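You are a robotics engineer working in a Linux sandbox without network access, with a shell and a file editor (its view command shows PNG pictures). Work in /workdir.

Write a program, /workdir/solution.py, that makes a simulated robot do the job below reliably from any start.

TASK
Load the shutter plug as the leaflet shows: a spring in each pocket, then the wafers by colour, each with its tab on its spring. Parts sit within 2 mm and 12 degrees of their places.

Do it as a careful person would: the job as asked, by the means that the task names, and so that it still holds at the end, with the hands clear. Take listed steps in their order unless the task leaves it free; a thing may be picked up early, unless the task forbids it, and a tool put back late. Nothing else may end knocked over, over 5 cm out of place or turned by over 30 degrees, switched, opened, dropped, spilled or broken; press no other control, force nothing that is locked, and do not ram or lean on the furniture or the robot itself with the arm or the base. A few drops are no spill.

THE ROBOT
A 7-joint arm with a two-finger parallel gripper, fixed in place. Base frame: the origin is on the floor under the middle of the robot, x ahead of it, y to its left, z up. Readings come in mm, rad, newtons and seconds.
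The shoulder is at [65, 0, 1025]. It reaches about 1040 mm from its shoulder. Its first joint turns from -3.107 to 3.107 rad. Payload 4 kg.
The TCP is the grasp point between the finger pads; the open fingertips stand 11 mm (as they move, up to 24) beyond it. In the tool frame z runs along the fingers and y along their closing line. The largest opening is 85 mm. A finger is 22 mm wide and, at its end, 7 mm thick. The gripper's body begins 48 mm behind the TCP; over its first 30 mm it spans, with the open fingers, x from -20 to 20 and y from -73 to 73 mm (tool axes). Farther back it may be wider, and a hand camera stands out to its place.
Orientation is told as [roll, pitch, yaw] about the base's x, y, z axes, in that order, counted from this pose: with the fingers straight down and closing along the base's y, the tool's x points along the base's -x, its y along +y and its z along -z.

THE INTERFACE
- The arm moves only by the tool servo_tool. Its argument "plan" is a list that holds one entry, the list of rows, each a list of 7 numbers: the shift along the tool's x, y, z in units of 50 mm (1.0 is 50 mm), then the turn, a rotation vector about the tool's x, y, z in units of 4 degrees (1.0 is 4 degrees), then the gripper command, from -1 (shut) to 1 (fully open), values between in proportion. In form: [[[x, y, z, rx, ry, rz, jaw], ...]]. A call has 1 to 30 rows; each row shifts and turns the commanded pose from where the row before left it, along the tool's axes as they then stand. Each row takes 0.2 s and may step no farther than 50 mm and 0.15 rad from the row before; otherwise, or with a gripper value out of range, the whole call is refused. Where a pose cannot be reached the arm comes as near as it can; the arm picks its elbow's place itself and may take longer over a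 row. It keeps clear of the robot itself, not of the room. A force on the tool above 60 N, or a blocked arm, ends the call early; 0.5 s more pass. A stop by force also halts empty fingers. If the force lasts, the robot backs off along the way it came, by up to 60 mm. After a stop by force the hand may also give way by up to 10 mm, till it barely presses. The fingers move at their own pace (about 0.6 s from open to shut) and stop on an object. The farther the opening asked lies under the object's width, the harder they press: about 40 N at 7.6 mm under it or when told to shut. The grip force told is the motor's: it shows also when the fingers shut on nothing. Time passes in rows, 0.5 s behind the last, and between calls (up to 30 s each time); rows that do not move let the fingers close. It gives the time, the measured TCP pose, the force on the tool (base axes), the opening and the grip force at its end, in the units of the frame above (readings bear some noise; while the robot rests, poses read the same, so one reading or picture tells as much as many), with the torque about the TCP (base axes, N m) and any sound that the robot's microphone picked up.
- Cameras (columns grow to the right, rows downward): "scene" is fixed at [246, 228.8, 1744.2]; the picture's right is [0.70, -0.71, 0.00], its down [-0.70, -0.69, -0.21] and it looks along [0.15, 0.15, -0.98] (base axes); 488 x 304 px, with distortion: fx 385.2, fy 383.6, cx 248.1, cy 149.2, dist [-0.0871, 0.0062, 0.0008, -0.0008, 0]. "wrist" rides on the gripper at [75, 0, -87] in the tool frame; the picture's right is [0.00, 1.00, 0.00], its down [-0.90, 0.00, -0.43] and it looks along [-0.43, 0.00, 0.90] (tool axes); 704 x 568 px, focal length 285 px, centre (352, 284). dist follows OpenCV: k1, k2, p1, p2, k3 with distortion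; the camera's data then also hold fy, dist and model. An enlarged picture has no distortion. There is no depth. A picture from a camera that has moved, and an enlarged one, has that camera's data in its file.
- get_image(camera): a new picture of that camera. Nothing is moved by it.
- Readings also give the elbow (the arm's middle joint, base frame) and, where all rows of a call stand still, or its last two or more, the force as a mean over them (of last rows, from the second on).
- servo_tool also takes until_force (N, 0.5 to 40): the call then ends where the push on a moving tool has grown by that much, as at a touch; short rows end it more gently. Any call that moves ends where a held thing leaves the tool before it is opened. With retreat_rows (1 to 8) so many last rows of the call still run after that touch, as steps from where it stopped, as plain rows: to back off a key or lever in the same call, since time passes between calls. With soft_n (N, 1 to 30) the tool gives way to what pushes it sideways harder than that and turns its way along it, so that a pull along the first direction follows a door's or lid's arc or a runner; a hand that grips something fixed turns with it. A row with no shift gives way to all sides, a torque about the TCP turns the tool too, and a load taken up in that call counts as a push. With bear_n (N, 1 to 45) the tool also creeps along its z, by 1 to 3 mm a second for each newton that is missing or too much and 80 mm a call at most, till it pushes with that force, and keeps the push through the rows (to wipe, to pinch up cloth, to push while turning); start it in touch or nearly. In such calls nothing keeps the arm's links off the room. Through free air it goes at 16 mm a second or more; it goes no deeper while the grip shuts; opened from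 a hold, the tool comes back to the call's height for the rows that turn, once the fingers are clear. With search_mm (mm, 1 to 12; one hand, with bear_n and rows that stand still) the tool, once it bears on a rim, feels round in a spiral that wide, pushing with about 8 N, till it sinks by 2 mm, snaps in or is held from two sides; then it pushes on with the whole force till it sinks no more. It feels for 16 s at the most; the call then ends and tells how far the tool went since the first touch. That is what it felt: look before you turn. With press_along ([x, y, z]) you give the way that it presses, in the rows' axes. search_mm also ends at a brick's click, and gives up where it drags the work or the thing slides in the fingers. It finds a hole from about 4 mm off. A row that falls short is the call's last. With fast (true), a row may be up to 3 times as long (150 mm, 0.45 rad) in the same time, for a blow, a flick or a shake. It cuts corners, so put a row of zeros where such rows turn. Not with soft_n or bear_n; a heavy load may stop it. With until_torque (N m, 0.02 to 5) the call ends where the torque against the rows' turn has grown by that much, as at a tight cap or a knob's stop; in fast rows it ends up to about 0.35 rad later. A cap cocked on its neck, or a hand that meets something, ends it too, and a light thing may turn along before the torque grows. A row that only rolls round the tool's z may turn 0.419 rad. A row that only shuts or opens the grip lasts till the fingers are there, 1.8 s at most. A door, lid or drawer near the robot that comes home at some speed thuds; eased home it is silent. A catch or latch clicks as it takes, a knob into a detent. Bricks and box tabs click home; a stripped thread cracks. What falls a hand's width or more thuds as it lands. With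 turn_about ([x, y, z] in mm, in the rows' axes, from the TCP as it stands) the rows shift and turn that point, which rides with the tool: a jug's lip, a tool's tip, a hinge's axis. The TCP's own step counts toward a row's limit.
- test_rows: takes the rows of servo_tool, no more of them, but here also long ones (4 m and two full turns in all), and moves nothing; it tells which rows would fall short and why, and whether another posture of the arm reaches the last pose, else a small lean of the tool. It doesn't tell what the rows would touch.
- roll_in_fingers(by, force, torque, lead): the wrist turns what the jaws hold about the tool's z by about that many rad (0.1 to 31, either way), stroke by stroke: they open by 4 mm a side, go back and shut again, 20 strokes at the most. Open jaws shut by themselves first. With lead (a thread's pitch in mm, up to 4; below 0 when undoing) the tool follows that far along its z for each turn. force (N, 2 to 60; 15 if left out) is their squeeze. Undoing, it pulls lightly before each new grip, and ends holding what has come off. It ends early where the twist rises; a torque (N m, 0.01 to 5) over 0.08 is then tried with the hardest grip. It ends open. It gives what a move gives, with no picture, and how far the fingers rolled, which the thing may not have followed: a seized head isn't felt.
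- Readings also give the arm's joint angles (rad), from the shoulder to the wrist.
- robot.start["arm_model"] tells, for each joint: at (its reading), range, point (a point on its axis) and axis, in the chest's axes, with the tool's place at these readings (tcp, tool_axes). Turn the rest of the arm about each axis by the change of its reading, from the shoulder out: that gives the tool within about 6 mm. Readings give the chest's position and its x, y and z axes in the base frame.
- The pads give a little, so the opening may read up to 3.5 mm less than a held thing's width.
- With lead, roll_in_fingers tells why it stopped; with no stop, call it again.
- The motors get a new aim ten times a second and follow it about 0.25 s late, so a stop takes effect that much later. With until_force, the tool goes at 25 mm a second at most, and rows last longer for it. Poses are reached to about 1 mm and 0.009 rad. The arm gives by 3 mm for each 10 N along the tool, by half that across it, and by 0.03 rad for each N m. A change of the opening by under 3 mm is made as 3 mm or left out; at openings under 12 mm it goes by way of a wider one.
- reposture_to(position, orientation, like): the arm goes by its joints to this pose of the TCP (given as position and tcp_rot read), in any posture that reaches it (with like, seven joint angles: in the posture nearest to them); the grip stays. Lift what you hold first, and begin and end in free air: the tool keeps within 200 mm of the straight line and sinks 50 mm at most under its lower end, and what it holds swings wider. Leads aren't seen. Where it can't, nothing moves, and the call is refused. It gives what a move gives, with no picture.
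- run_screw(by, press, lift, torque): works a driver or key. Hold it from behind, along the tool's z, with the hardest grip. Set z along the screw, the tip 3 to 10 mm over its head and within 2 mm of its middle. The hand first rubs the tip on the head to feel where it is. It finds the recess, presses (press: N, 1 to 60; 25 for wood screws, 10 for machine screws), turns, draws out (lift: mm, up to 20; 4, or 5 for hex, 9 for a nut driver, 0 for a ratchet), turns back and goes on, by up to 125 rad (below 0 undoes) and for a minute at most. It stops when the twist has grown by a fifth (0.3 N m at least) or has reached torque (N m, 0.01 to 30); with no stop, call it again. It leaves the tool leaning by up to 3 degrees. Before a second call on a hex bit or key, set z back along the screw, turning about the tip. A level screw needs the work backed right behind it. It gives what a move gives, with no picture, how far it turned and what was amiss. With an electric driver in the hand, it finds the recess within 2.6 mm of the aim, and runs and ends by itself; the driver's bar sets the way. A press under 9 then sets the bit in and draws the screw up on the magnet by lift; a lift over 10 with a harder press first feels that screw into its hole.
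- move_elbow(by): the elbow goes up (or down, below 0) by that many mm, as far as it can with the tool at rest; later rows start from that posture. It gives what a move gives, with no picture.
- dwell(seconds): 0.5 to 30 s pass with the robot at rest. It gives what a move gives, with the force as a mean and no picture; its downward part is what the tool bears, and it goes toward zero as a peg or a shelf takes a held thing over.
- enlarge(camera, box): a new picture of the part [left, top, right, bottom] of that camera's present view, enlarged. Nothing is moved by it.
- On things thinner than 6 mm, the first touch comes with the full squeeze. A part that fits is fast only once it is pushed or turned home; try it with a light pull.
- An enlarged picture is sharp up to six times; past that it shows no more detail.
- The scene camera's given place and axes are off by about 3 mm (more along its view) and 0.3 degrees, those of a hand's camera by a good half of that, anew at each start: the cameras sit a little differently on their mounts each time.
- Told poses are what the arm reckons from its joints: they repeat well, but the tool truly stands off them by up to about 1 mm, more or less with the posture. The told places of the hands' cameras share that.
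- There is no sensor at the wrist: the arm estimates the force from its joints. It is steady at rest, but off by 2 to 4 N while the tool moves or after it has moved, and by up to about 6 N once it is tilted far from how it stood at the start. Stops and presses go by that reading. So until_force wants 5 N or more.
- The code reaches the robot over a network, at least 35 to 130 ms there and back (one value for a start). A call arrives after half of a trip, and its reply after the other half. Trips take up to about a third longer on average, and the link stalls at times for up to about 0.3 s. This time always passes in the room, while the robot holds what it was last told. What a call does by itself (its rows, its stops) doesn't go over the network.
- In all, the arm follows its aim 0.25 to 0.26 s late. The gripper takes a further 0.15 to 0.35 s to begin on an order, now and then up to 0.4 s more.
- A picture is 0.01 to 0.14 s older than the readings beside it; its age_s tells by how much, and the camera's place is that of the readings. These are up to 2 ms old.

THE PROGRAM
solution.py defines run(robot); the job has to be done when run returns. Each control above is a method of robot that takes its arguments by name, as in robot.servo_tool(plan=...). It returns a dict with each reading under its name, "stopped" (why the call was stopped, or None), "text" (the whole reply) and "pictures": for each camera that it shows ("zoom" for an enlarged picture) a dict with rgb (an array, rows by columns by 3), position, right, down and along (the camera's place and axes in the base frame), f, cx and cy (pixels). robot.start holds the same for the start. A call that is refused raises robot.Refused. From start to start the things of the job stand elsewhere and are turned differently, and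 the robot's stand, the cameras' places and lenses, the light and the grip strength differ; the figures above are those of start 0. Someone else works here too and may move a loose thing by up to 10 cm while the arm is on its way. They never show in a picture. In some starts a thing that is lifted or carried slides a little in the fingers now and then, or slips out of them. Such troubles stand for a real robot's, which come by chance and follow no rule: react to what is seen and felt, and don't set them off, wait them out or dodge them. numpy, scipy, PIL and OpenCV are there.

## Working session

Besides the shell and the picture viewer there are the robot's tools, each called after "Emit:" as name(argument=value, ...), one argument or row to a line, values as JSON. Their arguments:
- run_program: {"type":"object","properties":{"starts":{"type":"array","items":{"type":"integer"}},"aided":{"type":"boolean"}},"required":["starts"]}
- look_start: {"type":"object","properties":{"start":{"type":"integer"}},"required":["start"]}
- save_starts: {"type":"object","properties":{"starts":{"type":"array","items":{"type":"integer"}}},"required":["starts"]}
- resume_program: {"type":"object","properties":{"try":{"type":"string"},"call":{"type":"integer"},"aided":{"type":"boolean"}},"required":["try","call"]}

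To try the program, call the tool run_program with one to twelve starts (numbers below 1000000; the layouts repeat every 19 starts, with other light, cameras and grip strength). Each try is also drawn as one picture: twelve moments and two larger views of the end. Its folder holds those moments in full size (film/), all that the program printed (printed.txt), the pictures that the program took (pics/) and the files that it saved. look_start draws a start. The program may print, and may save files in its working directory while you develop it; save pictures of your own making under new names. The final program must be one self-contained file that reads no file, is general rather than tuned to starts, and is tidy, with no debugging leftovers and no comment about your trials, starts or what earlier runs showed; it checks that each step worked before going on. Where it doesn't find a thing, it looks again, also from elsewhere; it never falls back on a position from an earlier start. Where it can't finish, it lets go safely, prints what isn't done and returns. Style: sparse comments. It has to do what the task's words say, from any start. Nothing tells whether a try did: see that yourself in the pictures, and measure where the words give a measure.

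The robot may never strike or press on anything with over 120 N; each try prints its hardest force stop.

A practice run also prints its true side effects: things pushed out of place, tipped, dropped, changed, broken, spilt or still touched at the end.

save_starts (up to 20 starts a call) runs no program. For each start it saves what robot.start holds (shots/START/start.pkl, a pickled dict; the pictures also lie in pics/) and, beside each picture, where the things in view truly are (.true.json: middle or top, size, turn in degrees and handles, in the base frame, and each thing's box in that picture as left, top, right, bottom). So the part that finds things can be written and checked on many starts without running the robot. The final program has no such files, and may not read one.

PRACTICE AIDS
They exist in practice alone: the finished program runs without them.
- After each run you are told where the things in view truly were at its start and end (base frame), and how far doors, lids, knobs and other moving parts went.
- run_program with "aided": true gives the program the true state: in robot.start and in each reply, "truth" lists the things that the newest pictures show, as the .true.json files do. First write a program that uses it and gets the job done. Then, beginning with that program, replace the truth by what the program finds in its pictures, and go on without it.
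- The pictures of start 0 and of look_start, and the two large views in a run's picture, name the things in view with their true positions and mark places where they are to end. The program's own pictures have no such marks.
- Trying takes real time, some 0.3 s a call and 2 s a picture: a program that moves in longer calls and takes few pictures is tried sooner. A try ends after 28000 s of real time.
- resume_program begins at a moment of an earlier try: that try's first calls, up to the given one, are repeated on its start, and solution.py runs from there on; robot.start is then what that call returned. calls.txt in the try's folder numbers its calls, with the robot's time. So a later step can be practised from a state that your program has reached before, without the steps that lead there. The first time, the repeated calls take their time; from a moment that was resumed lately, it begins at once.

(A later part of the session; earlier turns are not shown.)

Emit:
run_program(
  starts=[5,14,11,9],
)

```text
start 5: the program ran to its end; ended at 794 s after 477 calls; force stops 0; side effects: none; picture: runs/033_start5/film.png
truly, at the start (base frame, mm): wafer spring middle [367.0, 575.0, 746.0], turned -89.0 degrees; copper wafer middle [696.0, 278.0, 763.0], turned -23.0 degrees; brass wafer middle [593.0, 322.0, 763.0], turned -23.0 degrees; wafer spring middle [478.0, 631.0, 746.0], turned 155.0 degrees; steel wafer middle [645.0, 300.0, 763.0], turned -23.0 degrees; steel wafer middle [619.0, 311.0, 763.0], turned -23.0 degrees; copper wafer middle [671.0, 289.0, 763.0], turned -23.0 degrees; brass wafer middle [568.0, 333.0, 763.0], turned -23.0 degrees; wafer holder middle [632.0, 305.0, 749.0], turned -23.0 degrees; shutter plug middle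 [566.0, 460.0, 776.0], turned -45.0 degrees; spring holder middle [424.0, 559.0, 750.0], turned -45.0 degrees
truly, at the end (base frame, mm): wafer spring middle [367.0, 575.0, 746.0], turned -89.0 degrees; wafer spring middle [450.0, 607.0, 746.0], turned 177.0 degrees; brass wafer middle [593.0, 322.0, 763.0], turned -23.0 degrees; wafer spring middle [478.0, 631.0, 746.0], turned 155.0 degrees; steel wafer middle [645.0, 300.0, 763.0], turned -23.0 degrees; wafer spring middle [477.0, 588.0, 746.0], turned -121.0 degrees; steel wafer middle [619.0, 311.0, 763.0], turned -23.0 degrees; copper wafer middle [671.0, 289.0, 763.0], turned -23.0 degrees; wafer spring middle [513.0, 583.0, 746.0], turned 175.0 degrees; brass wafer middle [494.0, 384.0, 741.0], turned -174.0 degrees; shutter plug middle [566.0, 460.0, 776.0], turned -45.0 degrees; spring holder middle [424.0, 559.0, 750.0], turned -45.0 degrees; wafer holder middle [632.0, 305.0, 749.0], turned -23.0 degrees; leaflet middle [748.0, 660.0, 873.0], turned -43.0 degrees

start 14: the program ran to its end; ended at 728 s after 452 calls; force stops 0; side effects: none; picture: runs/033_start14/film.png
truly, at the start (base frame, mm): brass wafer middle [379.0, 256.0, 763.0], turned -29.0 degrees; spring holder middle [319.0, 456.0, 750.0], turned -45.0 degrees; shutter plug middle [460.0, 354.0, 776.0], turned -45.0 degrees; wafer holder middle [440.0, 221.0, 749.0], turned -29.0 degrees
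truly, at the end (base frame, mm): wafer spring middle [231.0, 501.0, 746.0], turned -148.0 degrees; copper wafer middle [502.0, 188.0, 763.0], turned -29.0 degrees; wafer spring middle [260.0, 467.0, 742.0], turned -24.0 degrees; brass wafer middle [404.0, 242.0, 763.0], turned -29.0 degrees; wafer spring middle [344.0, 491.0, 746.0], turned -87.0 degrees; steel wafer middle [453.0, 215.0, 763.0], turned -29.0 degrees; wafer spring middle [397.0, 512.0, 746.0], turned 24.0 degrees; steel wafer middle [428.0, 229.0, 763.0], turned -29.0 degrees; copper wafer middle [477.0, 202.0, 763.0], turned -29.0 degrees; brass wafer middle [336.0, 315.0, 741.0], turned -73.0 degrees; spring holder middle [319.0, 456.0, 750.0], turned -45.0 degrees; shutter plug middle [460.0, 354.0, 776.0], turned -45.0 degrees; wafer holder middle [440.0, 221.0, 749.0], turned -29.0 degrees; leaflet middle [584.0, 556.0, 873.0], turned -43.0 degrees

start 11: the program ran to its end; ended at 1080 s after 680 calls; force stops 0; side effects: none; picture: runs/033_start11/film.png
truly, at the start (base frame, mm): copper wafer middle [522.0, 134.0, 763.0], turned -18.0 degrees; spring holder middle [283.0, 488.0, 750.0], turned -45.0 degrees
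truly, at the end (base frame, mm): wafer spring middle [264.0, 587.0, 746.0], turned 82.0 degrees; copper wafer middle [522.0, 134.0, 763.0], turned -18.0 degrees; wafer spring middle [245.0, 485.0, 746.0], turned 81.0 degrees; brass wafer middle [415.0, 168.0, 763.0], turned -18.0 degrees; wafer spring middle [269.0, 457.0, 746.0], turned -172.0 degrees; steel wafer middle [468.0, 151.0, 763.0], turned -18.0 degrees; steel wafer middle [442.0, 160.0, 763.0], turned -18.0 degrees; wafer spring middle [345.0, 406.0, 746.0], turned -172.0 degrees; copper wafer middle [495.0, 143.0, 763.0], turned -18.0 degrees; wafer spring middle [395.0, 453.0, 746.0], turned 162.0 degrees; brass wafer middle [409.0, 348.0, 741.0], turned -6.0 degrees; shutter plug middle [424.0, 389.0, 776.0], turned -45.0 degrees; wafer holder middle [455.0, 154.0, 749.0], turned -18.0 degrees; spring holder middle [283.0, 488.0, 750.0], turned -45.0 degrees; leaflet middle [565.0, 588.0, 873.0], turned -53.0 degrees

start 9: the program ran to its end; ended at 1009 s after 632 calls; force stops 0; side effects: none; picture: runs/033_start9/film.png
truly, at the start (base frame, mm): copper wafer middle [524.0, 286.0, 763.0], turned -39.0 degrees; brass wafer middle [437.0, 356.0, 763.0], turned -39.0 degrees
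truly, at the end (base frame, mm): copper wafer middle [546.0, 269.0, 763.0], turned -39.0 degrees; wafer spring middle [250.0, 631.0, 746.0], turned -49.0 degrees; brass wafer middle [458.0, 339.0, 763.0], turned -39.0 degrees; steel wafer middle [502.0, 304.0, 763.0], turned -39.0 degrees; steel wafer middle [480.0, 321.0, 763.0], turned -39.0 degrees; copper wafer middle [524.0, 286.0, 763.0], turned -39.0 degrees; wafer spring middle [426.0, 527.0, 746.0], turned -25.0 degrees; brass wafer middle [340.0, 379.0, 741.0], turned -172.0 degrees; spring holder middle [354.0, 559.0, 750.0], turned -45.0 degrees; shutter plug middle [495.0, 460.0, 776.0], turned -45.0 degrees; wafer holder middle [490.0, 312.0, 749.0], turned -39.0 degrees; leaflet middle [571.0, 711.0, 873.0], turned -45.0 degrees
```

```bash
cd /workdir; grep RESULT runs/033_*/log.txt; cat build.sh; wc -l src/*.py
```

```text
runs/033_start11/log.txt:RESULT (2, -3.5) slip 140.3 stopped in row 11: the held th
runs/033_start11/log.txt:RESULT None slip 172.8 stopped in row 6: the held thi
runs/033_start11/log.txt:RESULT (5, -3.5) slip 255.0 the fingers do not hold the pa
runs/033_start11/log.txt:RESULT None slip 300.7 the fingers do not hold the wa
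runs/033_start11/log.txt:RESULT None slip 344.6 the fingers do not hold the wa
runs/033_start11/log.txt:RESULT None slip 389.6 stopped in row 5: the held thi
runs/033_start11/log.txt:RESULT None slip 446.1 stopped in row 5: the held thi
runs/033_start11/log.txt:RESULT None slip 500.2 the fingers do not hold the wa
runs/033_start11/log.txt:RESULT None slip 548.8 the fingers do not hold the wa
runs/033_start11/log.txt:RESULT None slip 593.2 stopped in row 4: the held thi
runs/033_start11/log.txt:RESULT None slip 641.3 the fingers do not hold the wa
runs/033_start11/log.txt:RESULT None slip 690.3 the fingers do not hold the wa
runs/033_start11/log.txt:RESULT None slip 734.7 the fingers do not hold the wa
runs/033_start11/log.txt:RESULT None slip 783.9 the fingers do not hold the wa
runs/033_start11/log.txt:RESULT None slip 829.7 stopped in row 4: the held thi
runs/033_start11/log.txt:RESULT None slip 877.5 the fingers do not hold the wa
runs/033_start11/log.txt:RESULT None slip 926.8 the fingers do not hold the wa
runs/033_start11/log.txt:RESULT None slip 975.2 the fingers do not hold the wa
runs/033_start11/log.txt:RESULT None slip 1019.4 the fingers do not hold the wa
runs/033_start11/log.txt:RESULT None slip 1062.6 stopped in row 1: the held thi
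runs/033_start14/log.txt:RESULT (2, -3.5) slip 122.5 stopped in row 5: the held thi
runs/033_start14/log.txt:RESULT (5, -3.5) fell -12
runs/033_start14/log.txt:RESULT None slip 209.0 stopped in row 2: the held thi
runs/033_start14/log.txt:RESULT (9, -3.5) slip 306.5 stopped in row 9: the held thi
runs/033_start14/log.txt:RESULT (2, -7) slip 341.4 stopped in row 3: the held thi
runs/033_start14/log.txt:RESULT (5, -7) slip 378.5 stopped in row 6: the held thi
runs/033_start14/log.txt:RESULT (9, -7) up
runs/033_start14/log.txt:RESULT (2, 0) slip 479.1 stopped in row 6: the held thi
runs/033_start14/log.txt:RESULT (5, 0) slip 518.3 stopped in row 6: the held thi
runs/033_start14/log.txt:RESULT (9, 0) slip 602.8 stopped in row 5: the held thi
runs/033_start14/log.txt:RESULT (2, -3.5) slip 637.2 stopped in row 4: the held thi
runs/033_start14/log.txt:RESULT (5, -3.5) slip 672.7 stopped in row 5: the held thi
runs/033_start14/log.txt:RESULT (9, -3.5) slip 713.4 stopped in row 4: the held thi
runs/033_start5/log.txt:RESULT (2, -3.5) slip 105.5 stopped in row 4: the held thi
runs/033_start5/log.txt:RESULT (5, -3.5) fell -12
runs/033_start5/log.txt:RESULT (9, -3.5) fell -12
runs/033_start5/log.txt:RESULT (2, -7) slip 351.8 stopped in row 5: the held thi
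runs/033_start5/log.txt:RESULT (5, -7) up
runs/033_start5/log.txt:RESULT (9, -7) slip 460.2 stopped in row 3: the held thi
runs/033_start5/log.txt:RESULT (2, 0) slip 504.2 stopped in row 6: the held thi
runs/033_start5/log.txt:RESULT (5, 0) slip 548.8 stopped in row 6: the held thi
runs/033_start5/log.txt:RESULT (9, 0) slip 592.7 the fingers do not hold the pa
runs/033_start5/log.txt:RESULT (2, -3.5) slip 633.4 the fingers do not hold the pa
runs/033_start5/log.txt:RESULT (5, -3.5) slip 679.9 stopped in row 6: the held thi
runs/033_start5/log.txt:RESULT (9, -3.5) slip 771.5 stopped in row 3: the held thi
runs/033_start9/log.txt:RESULT (2, -3.5) fell -12
runs/033_start9/log.txt:RESULT (5, -3.5) slip 195.6 stopped in row 2: the held thi
runs/033_start9/log.txt:RESULT (9, -3.5) fell -12
runs/033_start9/log.txt:RESULT (2, -7) slip 337.1 stopped in row 4: the held thi
runs/033_start9/log.txt:RESULT (5, -7) fell -11
runs/033_start9/log.txt:RESULT (9, -7) fell -10
runs/033_start9/log.txt:RESULT (2, 0) up
runs/033_start9/log.txt:RESULT (5, 0) up
runs/033_start9/log.txt:RESULT (9, 0) slip 707.6 stopped in row 14: the held th
runs/033_start9/log.txt:RESULT (2, -3.5) fell -12
runs/033_start9/log.txt:RESULT (5, -3.5) fell -11
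runs/033_start9/log.txt:RESULT (9, -3.5) slip 987.4 stopped in row 10: the held th
#!/bin/bash
cd /workdir
if [ "$1" = final ]; then cat src/a_head.py src/b_see.py src/c_arm.py src/d_job.py | grep -v '#D$' > solution.py
else cat src/a_head.py src/b_see.py src/c_arm.py src/d_job.py $1 src/z_dev.py > solution.py; fi
python3 -m py_compile solution.py && wc -l solution.py
  164 src/a_head.py
  413 src/b_see.py
  201 src/c_arm.py
  709 src/d_job.py
   24 src/x_drop.py
   30 src/x_grip.py
   17 src/x_lie.py
   46 src/x_sq.py
   74 src/x_test.py
   27 src/z_dev.py
 1705 total
```

```bash
cd /workdir; cat src/d_job.py
```

```text
CODE = ('copper', 'brass', 'steel', 'steel', 'copper', 'brass')
SPRING_ORDER = (0, 2, 4, 1, 3, 5)
BENCH, HIGH_LOOK, TILE_LOOK, CLOSE_LOOK = 740.0, 390.0, 250.0, 190.0
WAFER_SEAT, WAFER_GRIP, PLATE = 13.0, 9, np.array([55, 31.5])
AJAR, LEAN, CORNER = 14.0, 68.2, np.array([-11.0, 0, TIP])
TILES = ((-100, 20), (-260, 20), (-260, -100), (-100, -100), (-100, -170), (60, -170), (60, -90), (-260, -170),
         (60, 20), (-400, 20), (-400, -100), (-260, 130), (220, -90), (220, 20), (220, -170))


def lean_for(point):
    """How far the hand has to lean outward to reach a point on the bench."""
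    for lean in (0, 10, 20):
        R = down(azimuth(point) + 180, lean)
        if stretch(point - R @ [-8, 0, TIP + 15], R) < REACH + 4:
            return lean
    return 30


class Unfinished(Exception):
    """The job cannot go on."""


class Job:
    def __init__(self, robot):
        self.robot, self.arm = robot, Arm(robot)
        self.bench, self.rack, self.metals, self.seated = BENCH, None, {}, set()
        self.chance, self.misses = np.random.default_rng(0), 0
        self.held, self.missed, self.felt, self.open = np.array([0, 0, TIP + 4]), None, set(), list(range(6))

    def place(self, x, y, z):
        return self.plug + rz(self.yaw) @ [x, y, z]

    def move(self, point, offset, yaw, lean=0.0):
        """Takes a point of the tool over everything on the bench to the given place."""
        leaning = lean or self.arm.R[2, 2] > -0.99
        self.arm.go(point - down(yaw, lean) @ offset, yaw, lean, self.bench + (130 if leaning else 100))

    def look_down(self, point, height, yaw, width=118, aside=(0, 0)):
        camera = np.append(point[:2], self.bench + height) + down(yaw)[:, :2] @ aside
        tool, out = camera - down(yaw) @ self.arm.mount, rz(self.yaw)[:, 1]
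        tool += max(NEAREST - (tool - SHOULDER) @ out, 0) * out
        self.move(within_reach(tool, down(yaw)), np.zeros(3), yaw)
        return self.arm.look(point if width else None, width)

    def overview(self, x=0, y=70):
        tag('over')  #D
        view = self.look_down(self.place(x, y, 0), HIGH_LOOK, self.yaw - 90, None)
        return view, Map(view, self.place(0, 0, -AXIS_HEIGHT), self.yaw, (420, 260), 1.5)

    def find_plug(self):
        arm, scene = self.arm, self.robot.get_image(camera='scene')['pictures']['scene']
        middle = scene['position'] + scene['along'] * (BENCH - scene['position'][2]) / scene['along'][2]
        middle[2] = BENCH + 300
        heading = azimuth(middle)
        arm.unwind()
        arm.jaw = -1.0
        for x, y in ((70, 0), (120, 60), (120, -60), (-100, 0), (0, 200), (0, -200)):
            arm.go(within_reach(middle + rz(heading) @ [x, y, 0], FLIP), heading - 180)
            if arm.jaw < 0:
                mount, share = find_mount(arm.zoom([11, 0, 10], 118))
                log('mount', mount, share)  #D
                if share < 0.9:
                    continue
                arm.mount = mount
                arm.grip(85)
            for ring in blue_spots(arm.look(), BENCH)[:4]:
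                view = arm.look(ring)
                self.plug, self.yaw, share = fit_plug(view, *rough_plug(view, ring), 12)
                log('plug', self.plug, self.yaw, share)  #D
                if share > 0.6:
                    self.neutral = plug_grey(view, self.plug, self.yaw)
                    return
        raise Unfinished('the plug was not found')

    def measure_plug(self, yaw, reach=45):
        """Fits the plug from close by, with the hand turned as it will work there."""
        fits = []
        self.move(self.place(0, 0, 40), [10, 0, TIP], yaw)
        for height in (36, 24):
            self.arm.go(self.place(0, 0, height) - self.arm.R @ [10, 0, TIP])
            tag('plug')  #D
            view = self.arm.look(self.place(0, 0, 10))
            fits.append(fit_plug(view, self.plug, self.yaw, reach, self.open))
            log('fit', fits[-1])  #D
        fits = [fit for fit in fits if fit[2] > 0.55]
        if not fits:
            raise Missed('the plug is not where it was')
        self.plug, self.yaw = np.mean([fit[0] for fit in fits], axis=0), np.mean([fit[1] for fit in fits])
        self.bench = self.plug[2] - AXIS_HEIGHT

    def follow_plug(self, view):
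        plug, _, share = fit_plug(view, self.plug, self.yaw, 0, self.open, self.open, 20.0)
        log('follow', (plug - self.plug) @ rz(self.yaw), share)  #D
        if share > 0.55:
            self.plug[:2] = plug[:2]

    def learn_bench(self):
        _, flat = self.overview()
        self.wood = Wood(flat.rgb[flat.away(self.place(0, -60, 0)) < 130], self.neutral)
        self.leaflet_room = room_map(flat, leaflet_area(flat, self.wood))
        self.front = front_edge(flat)
        log('front', self.front)  #D

    def on_bench(self, point):
        return (point - self.plug) @ rz(self.yaw)[:, 1] > self.front + 8 and self.leaflet_room(point)[0] > 0

    def search_for(self, sign, apart, tiles):
        """Begins the search for a new kind of part."""
        self.sign, self.apart, self.tiles, self.rounds = sign, apart, list(tiles), 0
        self.spots, self.awkward, self.dismissed = [], [], []

    def survey(self, point):
        """Notes the places round a point that may hold a part of the kind that is being loaded."""
        tag('tile')  #D
        view = self.look_down(point, TILE_LOOK, self.yaw - 90, 264)
        for spot in spots_in(view, self.bench, self.wood, self.sign, self.apart):
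            log('spot', (spot - self.plug) @ rz(self.yaw))  #D
            known = any(np.linalg.norm((spot - other)[:2]) < 10 for other in self.spots + self.awkward + self.dismissed)
            if not known and self.on_bench(spot) and not self.on_cradle(view.lift(spot, self.plug[2] + 8)):
                self.spots.append(spot)

    def survey_on(self, what):
        """Surveys the next part of the bench; when all were seen it begins anew, from other places."""
        if self.tiles:
            point = self.place(*self.tiles.pop(0), -AXIS_HEIGHT)
            if self.leaflet_room(point)[0] > -60:
                self.survey(point)
            return
        self.rounds += 1
        if self.rounds > 3:
            raise Unfinished(f'no {what} was found')
        self.tiles = [(x + 30 * self.rounds, y - 20 * self.rounds) for x, y in TILES]
        self.dismissed, self.rack = [], None

    def on_cradle(self, points):
        return (abs((points - self.place(6.5, 0, 0)) @ rz(self.yaw)[:, :2]) < [35.5, 18]).all(-1)

    def sight_spring(self, spot):
        """Finds a spring from above: (view, point, yaw, floor), or None."""
        self.arm.jaw = jaw_for(AJAR)
        floor = np.append(spot[:2], self.bench)
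        tag('sight')  #D
        view = self.look_down(floor, CLOSE_LOOK, self.yaw - 90)
        found = spring_at(view, floor, 11, self.wood)
        if found is None:
            return None
        point, yaw = found
        if self.wood.other(Map(view, point, 0, 12, 0.4)).mean() > 0.45:
            tag('sight2')  #D
            aside = self.look_down(point, CLOSE_LOOK, self.yaw - 90, aside=(0, 35))
            again = spring_at(aside, np.append(point[:2], self.bench), 11, self.wood)
            if again:
                rise = height_of(view, point, aside, again[0]) - point[2]
                log('rise', rise)  #D
                if 4 < rise < 45:
                    return view, view.lift(point, point[2] + rise), yaw, self.bench + rise
        return view, point, yaw, self.bench

    def best_grip(self, view, point, floor, grips):
        """Of the grips (yaw, the part's x in the tool, half the hand's width), the one with most room, and that room."""
        flat = Map(view, np.append(point[:2], floor), 0, 40, 0.25)
        things = self.on_cradle(flat.points)
        if floor == self.bench:
            things |= flat.wider_than(self.wood.other(flat), 6)
        for spot in self.spots + self.awkward:
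            things |= (flat.away(spot) < 4) & (np.linalg.norm((spot - point)[:2]) > 7)
        room = room_map(flat, things & (flat.away(point) > 3))
        rated = []
        for yaw, x, half in grips:
            hand = np.array([(u - x, v, 0) for u in range(-11, 12, 2) for v in np.linspace(-half, half, 15)])
            if self.leaflet_room(point + down(yaw) @ [100 - x, 0, 0])[0] > -25:
                rated.append((min(room(point + hand @ down(yaw).T).min(), 4), (yaw, x, half)))
        if not rated:
            raise Missed('the leaflet is in the way')
        return max(rated, key=lambda r: r[0] - 0.004 * abs(wrap(r[1][0] - self.yaw)) - 0.02 * abs(r[1][1])
                   + 0.4 * r[1][2])

    def free_place(self):
        """A clear place on the bench, and a yaw at which the hand can lean over there."""
        _, flat = self.overview(0, -20)
        things = flat.wider_than(self.wood.other(flat), 8) | (self.wood.metal(flat) > 0.8)
        for spot in self.spots + self.awkward:
            things |= flat.away(spot) < 4
        room = room_map(flat, things | ~flat.seen)
        hand = np.array([(u, v, 0) for u in range(-170, 21, 10) for v in (-20, 0, 20)])
        places = [(self.place(x, y, -AXIS_HEIGHT), self.yaw + turn) for x in range(-160, 161, 20)
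                  for y in np.arange(self.front + 45, -50, 15) for turn in (0, 180)]
        return max(places, key=lambda place: min(room(place[0] + hand @ down(place[1]).T).min(), 30)
                   - 0.03 * np.linalg.norm(place[0] - self.place(0, -90, -AXIS_HEIGHT)))

    def check_hold(self, width, slack=0.8):
        if abs(self.arm.gap - width) > slack:
            raise Missed('the fingers do not hold the part')

    def take_standing(self, view, top, floor, lean=0.0):
        """Takes up a standing spring by its top; gives its foot's place in the tool."""
        arm, foot = self.arm, top - SPRING_TOP * UP
        yaws = azimuth(top) + np.arange(165, 196, 3) if lean else self.yaw + np.arange(0, 360, 3)
        room, (yaw, _, _) = self.best_grip(view, top, floor, [(yaw, 7.5, 15) for yaw in yaws])
        log('grip', room, yaw, lean)  #D
        back = 4 if room < 2.5 else 0
        offset = np.array([np.clip(8.5 - room, 7.5, 9.3) + back, 0, TIP + 6.5 - SPRING_TOP])
        up = -down(yaw, lean)[:, 2]
        self.move(top + 20 * up, offset, yaw, lean)
        arm.align(offset, top + 16 * up)
        if not arm.lower(6, 10):
            raise Missed('something is in the way of the fingers')
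        if back:
            arm.shift(back, 0, 0)
        held = self.held = arm.R.T @ (foot - arm.p) * [1, 0, 1]
        arm.grip(0)
        log('held', held, arm.gap)  #D
        self.check_hold(4.0)
        arm.shift(0, 0, -15, 5, 0)
        return held

    def set_down(self, place, held, yaw, lean=0.0, over=True):
        """Sets what is held on the bench, with the tool's point held at that place, and lets go."""
        arm, R = self.arm, down(yaw, lean)
        if over:
            self.move(place + 25 * UP, held, yaw, lean)
        arm.go(place + 25 * UP - R @ held, yaw, lean)
        arm.go(place + 6 * UP - R @ held)
        tag('down'); arm.look(arm.at(held), 160)  #D
        arm.touch(np.round(-2.2 * R[2]), 30)
        log('set down', arm.at(held) - place)  #D
        arm.grip(arm.gap + 10)
        arm.shift(0, 0, -25, 5)

    def lay_out(self, view, middle, yaw, floor, size, place, heading):
        """Moves a lying part of size (length, width) to a place, with its length along the hand's heading."""
        arm = self.arm
        grips = [(yaw + 90 * k, x * (size[k % 2] / 2 + 9), size[1 - k % 2] / 2 + 17)
                 for k in range(4) for x in (0, 0.4, -0.4, 0.75, -0.75)]
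        room, (turn, x, half) = self.best_grip(view, middle, floor, grips)
        log('flat grip', room, turn - yaw, x, half)  #D
        width = 2 * half - 34
        held = self.held = np.array([x, 0, TIP])
        arm.jaw = jaw_for(max(width + 8, AJAR))
        under = np.append(middle[:2], floor)
        self.move(under + 18 * UP, held, turn)
        arm.align(held, under + 12 * UP)
        if not arm.lower(7):
            raise Missed('something is in the way of the fingers')
        arm.touch((0, 0, 2), 12)
        tag('flat'); arm.look(arm.at(held), 160)  #D
        arm.grip(max(width - 5, 0))
        log('flat held', arm.gap, arm.at(held) - under)  #D
        self.check_hold(width, 1.8)
        arm.shift(0, 0, -10, 3, 0)
        self.set_down(place, held, heading + turn - yaw)

    def take_by_corner(self, point, heading, width):
        """Grips a lying part with the hand leaning far over, the fingers' lower corners at a point of the bench."""
        arm = self.arm
        arm.jaw = jaw_for(max(width + 8, AJAR))
        self.move(point + 25 * UP, CORNER, heading, LEAN)
        arm.align(CORNER, point + 12 * UP)
        arm.shift(-8, 0, 3)
        tag('corner'); arm.look(point, 118)  #D
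        arm.touch((-2, 0, 1), 12)
        log('corner', (arm.at(CORNER) - point) @ down(heading))  #D
        tag('corner'); arm.look(point, 118)  #D
        arm.grip(max(width - 5, 0))
        tag('corner'); arm.look(point, 118)  #D
        log('corner held', arm.gap)  #D
        self.check_hold(width, 1.8)
        arm.shift(25, 0, -10, 4)

    def set_right(self, spot):
        """Stands a lying, raised or far spring on a clear part of the bench."""
        self.arm.unwind()
        place, heading = self.free_place()
        log('free', (place - self.plug) @ rz(self.yaw), heading)  #D
        found = self.sight_spring(spot)
        if found is None:
            return
        view, point, yaw, floor = found
        if yaw is None:
            lean = lean_for(point)
            self.set_down(place, self.take_standing(view, point, floor, lean), self.arm.yaw(), lean)
        else:
            self.lay_out(view, point, yaw, floor, (11, 4), place, heading)
        self.spots.insert(0, place)
        found = yaw is not None and self.sight_spring(place)
        if not found or found[2] is None:
            return
        heading += (found[2] - heading + 90) % 180 - 90
        middle, R = np.append(found[1][:2], self.bench), down(heading, LEAN)
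        self.take_by_corner(middle - 0.8 * down(heading)[:, 0], heading, 4)
        foot = CORNER + R.T @ (6.3 * down(heading)[:, 0] + 2 * UP)
        self.set_down(place, foot, heading, -13, False)

    def fetch_spring(self, wanted):
        """Takes up a spring; those that stand on the bench within easy reach come first."""
        while True:
            if self.spots:
                spot = self.spots.pop(0)
                found = self.sight_spring(spot)
                if found:
                    view, point, yaw, floor = found
                    if yaw is None and floor == self.bench and not lean_for(point):
                        return self.take_standing(view, point, floor)
                    if all(np.linalg.norm(point - other) > 4 for other in self.awkward):
                        self.awkward.append(point)
            elif self.awkward and (len(self.awkward) >= wanted or not self.tiles):
< truncated lines 309-410 >
...     if arm.gap > 1 and arm.reply['grasp_force'] > 5:
            self.missed, heading = self.free_place()
            self.set_down(self.missed, self.held, heading)
        arm.unwind()
        self.dismissed, self.rack = [], None
        self.survey(self.missed)
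        self.spots.sort(key=lambda spot: np.linalg.norm((spot - self.missed)[:2]))
        self.missed = None

    def find_rack(self):
        self.arm.jaw, self.metals = 1.0, {}
        for x, y in ((80, 40), (120, 130), (80, -60), (-120, 40)):
            view, _ = self.overview(x, y)
            self.rack = find_rack(view, self.place(80, -40, RACK_HEIGHT - AXIS_HEIGHT), self.wood)
            log('rack', self.rack)  #D
            if self.rack:
                centre, yaw = self.rack
                self.rack = centre, self.yaw + (yaw - self.yaw + 90) % 180 - 90
                return
        raise Unfinished('the wafer rack was not found')

    def racked_wafer(self, metal):
        """(top, direction of the tab) of a wafer of this metal in the rack, or None."""
        if self.rack is None:
            self.find_rack()
        self.arm.jaw = jaw_for(AJAR)
        for k in sorted(range(6), key=lambda k: self.metals.get(k) != metal):
            if self.metals.get(k, metal) != metal:
                continue
            centre, yaw = self.rack
            along = [(k - 2.5) * RACK_PITCH, 0, WAFER_TOP - RACK_HEIGHT]
            top = centre + rz(yaw) @ along
            tag('wafer')  #D
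            found = wafer_from_above(self.look_down(top, CLOSE_LOOK, yaw - 90), top, yaw)
            log('wafer', k, found)  #D
            self.metals[k] = found and found[3]
            if found:
                top, yaw, tab = found[:3]
                self.rack = top - rz(yaw) @ along, yaw
                if self.metals[k] == metal:
                    self.metals[k] = None
                    if tab:
                        return top, tab * rz(yaw)[:, 1]

    def sight_wafer(self, spot, metal):
        """Finds a loose wafer of this metal from three sides: (what was seen, its middle, its axes), or None."""
        self.arm.jaw = jaw_for(AJAR)
        near = np.append(spot[:2], self.bench + 15)
        tag('three', 3)  #D
        views = [self.look_down(near, CLOSE_LOOK, self.yaw - 90, 190, aside) for aside in ((0, 0), (85, 85), (85, -85))]
        seen = Outlines(views, near, self.bench, self.wood)
        for _ in range(3):
            seeds = seen.hull(12)
            if len(seeds) < 20:
                break
            middle, turn, share = seen.fit(seeds)
            log('pose', (middle - self.plug) @ rz(self.yaw) + [0, 0, 36], turn[2], share, len(seeds), metal_of(seen.colour(middle, turn), self.neutral))  #D
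            if share < 0.72 or self.on_cradle(middle) and middle[2] > self.plug[2] - 8:
                break
            racked = turn[2, 1] > 0.94 and abs(middle[2] + 10.5 - self.bench - WAFER_TOP) < 2.2
            if not racked and metal_of(seen.colour(middle, turn), self.neutral) == metal:
                return seen, middle, turn
            seen.erase(middle, turn)

    def things_round(self, seen, body):
        """Points on the tops of the things round a wafer."""
        flat = Map(seen.views[0], np.append(seen.near[:2], self.bench + RACK_HEIGHT), 0, 45, 1.0)
        plate = (abs((flat.points - self.plug) @ rz(self.yaw)[:, :2]) < PLATE + 4).all(-1)
        points = flat.points.copy()
        points[..., 2] = self.bench + np.select(
            [self.on_cradle(points), (abs((points - self.plug) @ rz(self.yaw)[:, :2]) < PLATE).all(-1),
             flat.wider_than(self.wood.other(flat), 12) & ~plate], [47, 8, RACK_HEIGHT])
        points = np.vstack([points.reshape(-1, 3), seen.solid])
        return points[cKDTree(body[:, :2]).query(points[:, :2])[0] > 2]

    def wafer_grip(self, things, body, yaw, x, faces):
        """Plans a grip from above with the wafer's middle at the tool's x: (depth, place of the tips, width)."""
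        R = down(yaw)
        origin = body.mean(0) - x * R[:, 0]
        between = abs((body - origin) @ R[:, 0]) < 11
        if between.mean() < 0.3 or self.leaflet_room(origin + 100 * R[:, 0])[0] < -25:
            return -99, origin, 0
        body = body[between]
        across = (body - origin) @ R[:, 1]
        origin, width = origin + (across.max() + across.min()) / 2 * R[:, 1], np.ptp(across)
        under = (abs((things - origin) @ R[:, :2]) < [12.5, max(width + 6, AJAR) / 2 + 8.5]).all(1)
        tips = max(things[under, 2].max(initial=self.bench), body[:, 2].min(), body[:, 2].max() - 12)
        sides = [body] if faces else [body[across < across.min() + 1], body[across > across.max() - 1]]
        return min(side[:, 2].max() for side in sides) - tips, np.append(origin[:2], tips), width

    def shift_wafer(self, things, body, turn, place, heading):
        """Moves a wafer, however it lies, to a place, with its top toward the heading."""
        arm, grips = self.arm, []
        for k in np.flatnonzero(abs(turn[2]) < 0.75):
            for square, skew, x in product((-90, 90), (0, 15, -15), np.linspace(-1, 1, 7) * (14, 8.4, 12)[k]):
                yaw = bearing(turn[:, k]) + square + skew
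                depth, tips, width = self.wafer_grip(things, body, yaw, x, k == 2)
                merit = (np.clip(depth, -9, 0) * 3 + min(depth, 8) / 4 + (0.8, 0, 2)[k] - abs(x) / 12 - abs(skew) / 15
                         - abs(wrap(yaw - self.yaw)) / 500 + self.chance.uniform(0, 0.4 * self.misses))
                grips.append((merit, depth, tips, width, yaw))
        _, depth, tips, width, yaw = max(grips, key=lambda grip: grip[0])
        log('shift', depth, tips - body.mean(0), width, yaw)  #D
        if depth < -2:
            raise Missed('the fingers have no room at the wafer')
        arm.jaw = jaw_for(max(width + 6, AJAR))
        over = np.append(tips[:2], body[:, 2].max() + 4)
        self.move(over + 6 * UP, [0, 0, TIP], yaw)
        arm.align([0, 0, TIP], over)
        arm.touch((0, 0, 2), over[2] - tips[2] + 4, False)
        tag('flat'); arm.look(body.mean(0), 160)  #D
        top, lean = turn[:, 1] @ arm.R, 0
        if abs(top[2]) > 0.7:
            lean = LEAN if top[2] > 0 else max(np.degrees(np.arctan2(top[0], -top[2])), -30)
        else:
            heading += yaw - bearing(turn[:, 1])
        body, up = (body - arm.p) @ arm.R, down(heading, lean)[2]
        self.held = np.array([body[:, 0].mean(), 0, max(body[:, 2].max(), TIP)])
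        under = body.mean(0) + up * (min((body @ up).min(), CORNER @ up, CORNER * [-1, 1, 1] @ up) - body.mean(0) @ up)
        arm.grip(max(width - 5, 0))
        log('flat held', arm.gap, arm.at([0, 0, TIP]) - tips)  #D
        if not max(width - 5, 0) + 1.2 < arm.gap < width + 2 or arm.shift(0, 0, -8)[2] < -5:
            arm.grip(arm.gap + 10)
            raise Missed('the fingers do not hold the wafer')
        self.set_down(place, under, heading, lean)

    def stand_wafer(self, middle, turn, place):
        """Stands up a wafer that lies on a face or an edge."""
        flat, heading = abs(turn[2, 2]) > 0.7, bearing(turn[:, 1])
        rise = -3.5 if flat else np.degrees(np.arcsin(turn[2, 1]))
        point = np.append(middle[:2], self.bench) - (1.8 if flat else -2) * rz(heading)[:, 0]
        self.take_by_corner(point, heading, 11.4 if flat else 2)
        foot = middle - 11 * turn[:, 1] - point
        self.set_down(place, CORNER + down(heading, LEAN).T @ foot * [1, 0, 1], heading, LEAN - 90 + rise, False)

    def loose_wafer(self, spot, slot):
        """(top, direction of the tab) once the slot's wafer at this spot stands ready to be taken, or None."""
        place = None
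        for _ in range(8):
            self.arm.unwind()
            found = self.sight_wafer(spot, CODE[slot])
            if found is None:
                if place is not None:
                    self.survey(place)
                return None
            seen, middle, turn = found
            body = WAFER @ turn.T + middle
            things = self.things_round(seen, body)
            self.spots = []
            if turn[2, 1] > 0.985:
                if self.wafer_grip(things, body, bearing(-side_of(slot) * turn[:, 0]), 4, True)[0] > WAFER_GRIP:
                    return middle + 11 * turn[:, 1], turn[:, 0]
            if place is None:
                place, heading = self.free_place()
            level = abs(turn[2, 1]) < 0.3 and abs(turn[2, [0, 2]]).max() > 0.93
            if level and np.linalg.norm(middle - place) < 25 and abs(wrap(bearing(turn[:, 1]) - heading)) < 20:
                self.stand_wafer(middle, turn, place)
            else:
                self.shift_wafer(things, body, turn, place, heading)
            spot = place
        raise Missed('the wafer does not stand up')

    def fetch_wafer(self, slot):
        """Takes up the slot's wafer by its faces; gives the place of its lower end in the tool."""
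        arm, offset = self.arm, np.array([4.0, 0, TIP - WAFER_GRIP])
        found, stale = None, self.rack is not None
        while found is None:
            loose = bool(self.spots)
            if loose:
                self.dismissed.append(self.spots.pop(0))
                found = self.loose_wafer(self.dismissed[-1], slot)
            else:
                found = self.racked_wafer(CODE[slot])
                if found is None and stale:
                    self.rack, stale = None, False
                elif found is None:
                    self.survey_on(f'{CODE[slot]} wafer')
        self.dismissed = []
        top, tab = found
        self.move(top + (WAFER_GRIP + 9) * UP, offset, bearing(-side_of(slot) * tab))
        if not loose:
            tag('pre')  #D
            seen, share = wafer_from_side(arm.look(top), top, arm.R, 24)
            log('side', (seen - top) @ arm.R, share)  #D
            if share < 0.5 or np.linalg.norm(seen - top) > 1.8:
                raise Missed('the wafer is not where it was')
            top = seen
        arm.align(offset, top + (WAFER_GRIP + 4) * UP)
        if not arm.lower(7, WAFER_GRIP - 3):
            raise Missed('something is in the way of the fingers')
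        held = self.held = arm.R.T @ (top - 22 * UP - arm.p) * [1, 0, 1]
        arm.grip(0)
        log('held', held, arm.gap)  #D
        self.check_hold(2.0)
        arm.shift(0, 0, -15, 3, 0)
        return held

    def seat_wafer(self, slot, held):
        """Sets the wafer's end into its slot, as far as the fingers clear the others, and lets it down."""
        arm = self.arm
        goal = lambda: self.place((slot - 2.5) * PITCH, 0, 17.5)
        self.move(goal() + 8 * UP, held, self.yaw - 90)
        self.check_hold(2.0)
        tag('wheld')  #D
        self.follow_plug(arm.look(self.place((slot - 2.5) * PITCH, 0, 10)))
        for across, along in ((0, 0), (0.6, 0), (-0.6, 0), (0, 0.5), (0, -0.5), (1.2, 0), (-1.2, 0)):
            arm.align(held + [across, along, 0], goal())
            log('slot', slot, across, along, (arm.at(held) - self.plug) @ rz(self.yaw))  #D
            if arm.lower(4, 3, 3, 3) and arm.lower(round(self.tips_over_seat() - 1.5)):
                log('release', (arm.at(held) - self.plug) @ rz(self.yaw))  #D
                tag('wrel'); arm.look(self.place((slot - 2.5) * PITCH, 0, 10))  #D
                arm.grip(AJAR)
                arm.shift(0, 0, -16, 4)
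                return self.press_down(slot)
            log('blocked at', (arm.at(held) - self.plug) @ rz(self.yaw))  #D
            arm.shift(0, 0, -round((goal()[2] - arm.at(held)[2]) + 2))
            tag('wblock'); arm.look(self.place((slot - 2.5) * PITCH, 0, 10))  #D
            self.check_hold(2.0)
        raise Missed('the wafer does not go into its slot')

    def tips_over_seat(self):
        return self.arm.at([0, 0, TIP])[2] - self.plug[2] - WAFER_SEAT

    def press_down(self, slot):
        """Brings the shut fingertips down to where a seated wafer's top is, in case it has stuck on its way."""
        arm = self.arm
        tag('wcheck'); arm.look(arm.at([4, 0, 40]))  #D
        arm.grip(0)
        for _ in range(3):
            way = round(self.tips_over_seat() - 0.3)
            if way < 1 or arm.lower(*[3] * (way // 3), *[1] * (way % 3)):
                break
            log('stuck', self.tips_over_seat())  #D
            arm.shift(0, 0, -3)
        log('pressed', self.tips_over_seat())  #D
        stuck = self.tips_over_seat() > 1.6
        arm.shift(0, 0, -20, 5, 0)
        if stuck:
            return self.pull_wafer(slot)
        self.seated.add(slot)
        self.open = [other for other in self.open if other != slot]

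    def pull_wafer(self, slot):
        """Takes out a wafer that is not right in its slot and stands it on the bench."""
        arm, offset = self.arm, np.array([0, 0, TIP])
        top = self.place((slot - 2.5) * PITCH, 0, WAFER_SEAT)
        place, heading = self.free_place()
        arm.grip(9)
        self.move(top + 26 * UP, offset, self.yaw - 90)
        arm.align(offset, top + 20 * UP)
        arm.touch((0, 0, 2), 24)
        self.held = offset + [0, 0, 20]
        arm.grip(0)
        log('pulled', arm.gap, self.tips_over_seat())  #D
        self.check_hold(2.0)
        arm.shift(0, 0, -30, 3, 0)
        self.set_down(place, self.held, heading)
        self.survey(place)

    def next_wafer(self):
        """Loads one more wafer, or takes out one that is wrong; False when all are in."""
        tag('slots')  #D
        view, plug, yaw = self.inspect(self.yaw - 90)
        states = slot_states(view, plug, yaw, plug_grey(view, plug, yaw))
        log('tabs', states)  #D
        self.open = [slot for slot in range(6) if states[slot] is None]
        self.seated -= set(self.open)
        for slot in range(6):
            if states[slot] not in (None, (CODE[slot], True)):
                self.pull_wafer(slot)
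                return True
            if states[slot] and slot not in self.seated:
                self.move(self.place((slot - 2.5) * PITCH, 0, 32), [4, 0, TIP], self.yaw - 90)
                self.press_down(slot)
                return True
        if self.open:
            self.seat_wafer(self.open[0], self.fetch_wafer(self.open[0]))
        return None in states

    def work(self):
        self.find_plug()
        self.learn_bench()
        self.measure_plug(self.yaw)
        self.search_for(glints, 10, TILES)
        self.repeat(self.next_spring, 'springs')
        self.measure_plug(self.yaw - 90, 20)
        self.search_for(patches, 16, sorted(TILES, key=lambda tile: np.hypot(tile[0] - 100, tile[1] + 60)))
        self.repeat(self.next_wafer, 'wafers')
        self.move(self.place(0, 0, 40), [10, 0, TIP], self.yaw); tag('end'); self.arm.look(self.place(0, 0, 10))  #D


def run(robot):
    job = Job(robot)
    try:
        job.work()
    except (Missed, Unfinished) as problem:
        print('Not done:', problem)
    try:
        job.arm.go(job.arm.p + 100 * UP)
    except Missed:
        pass
```

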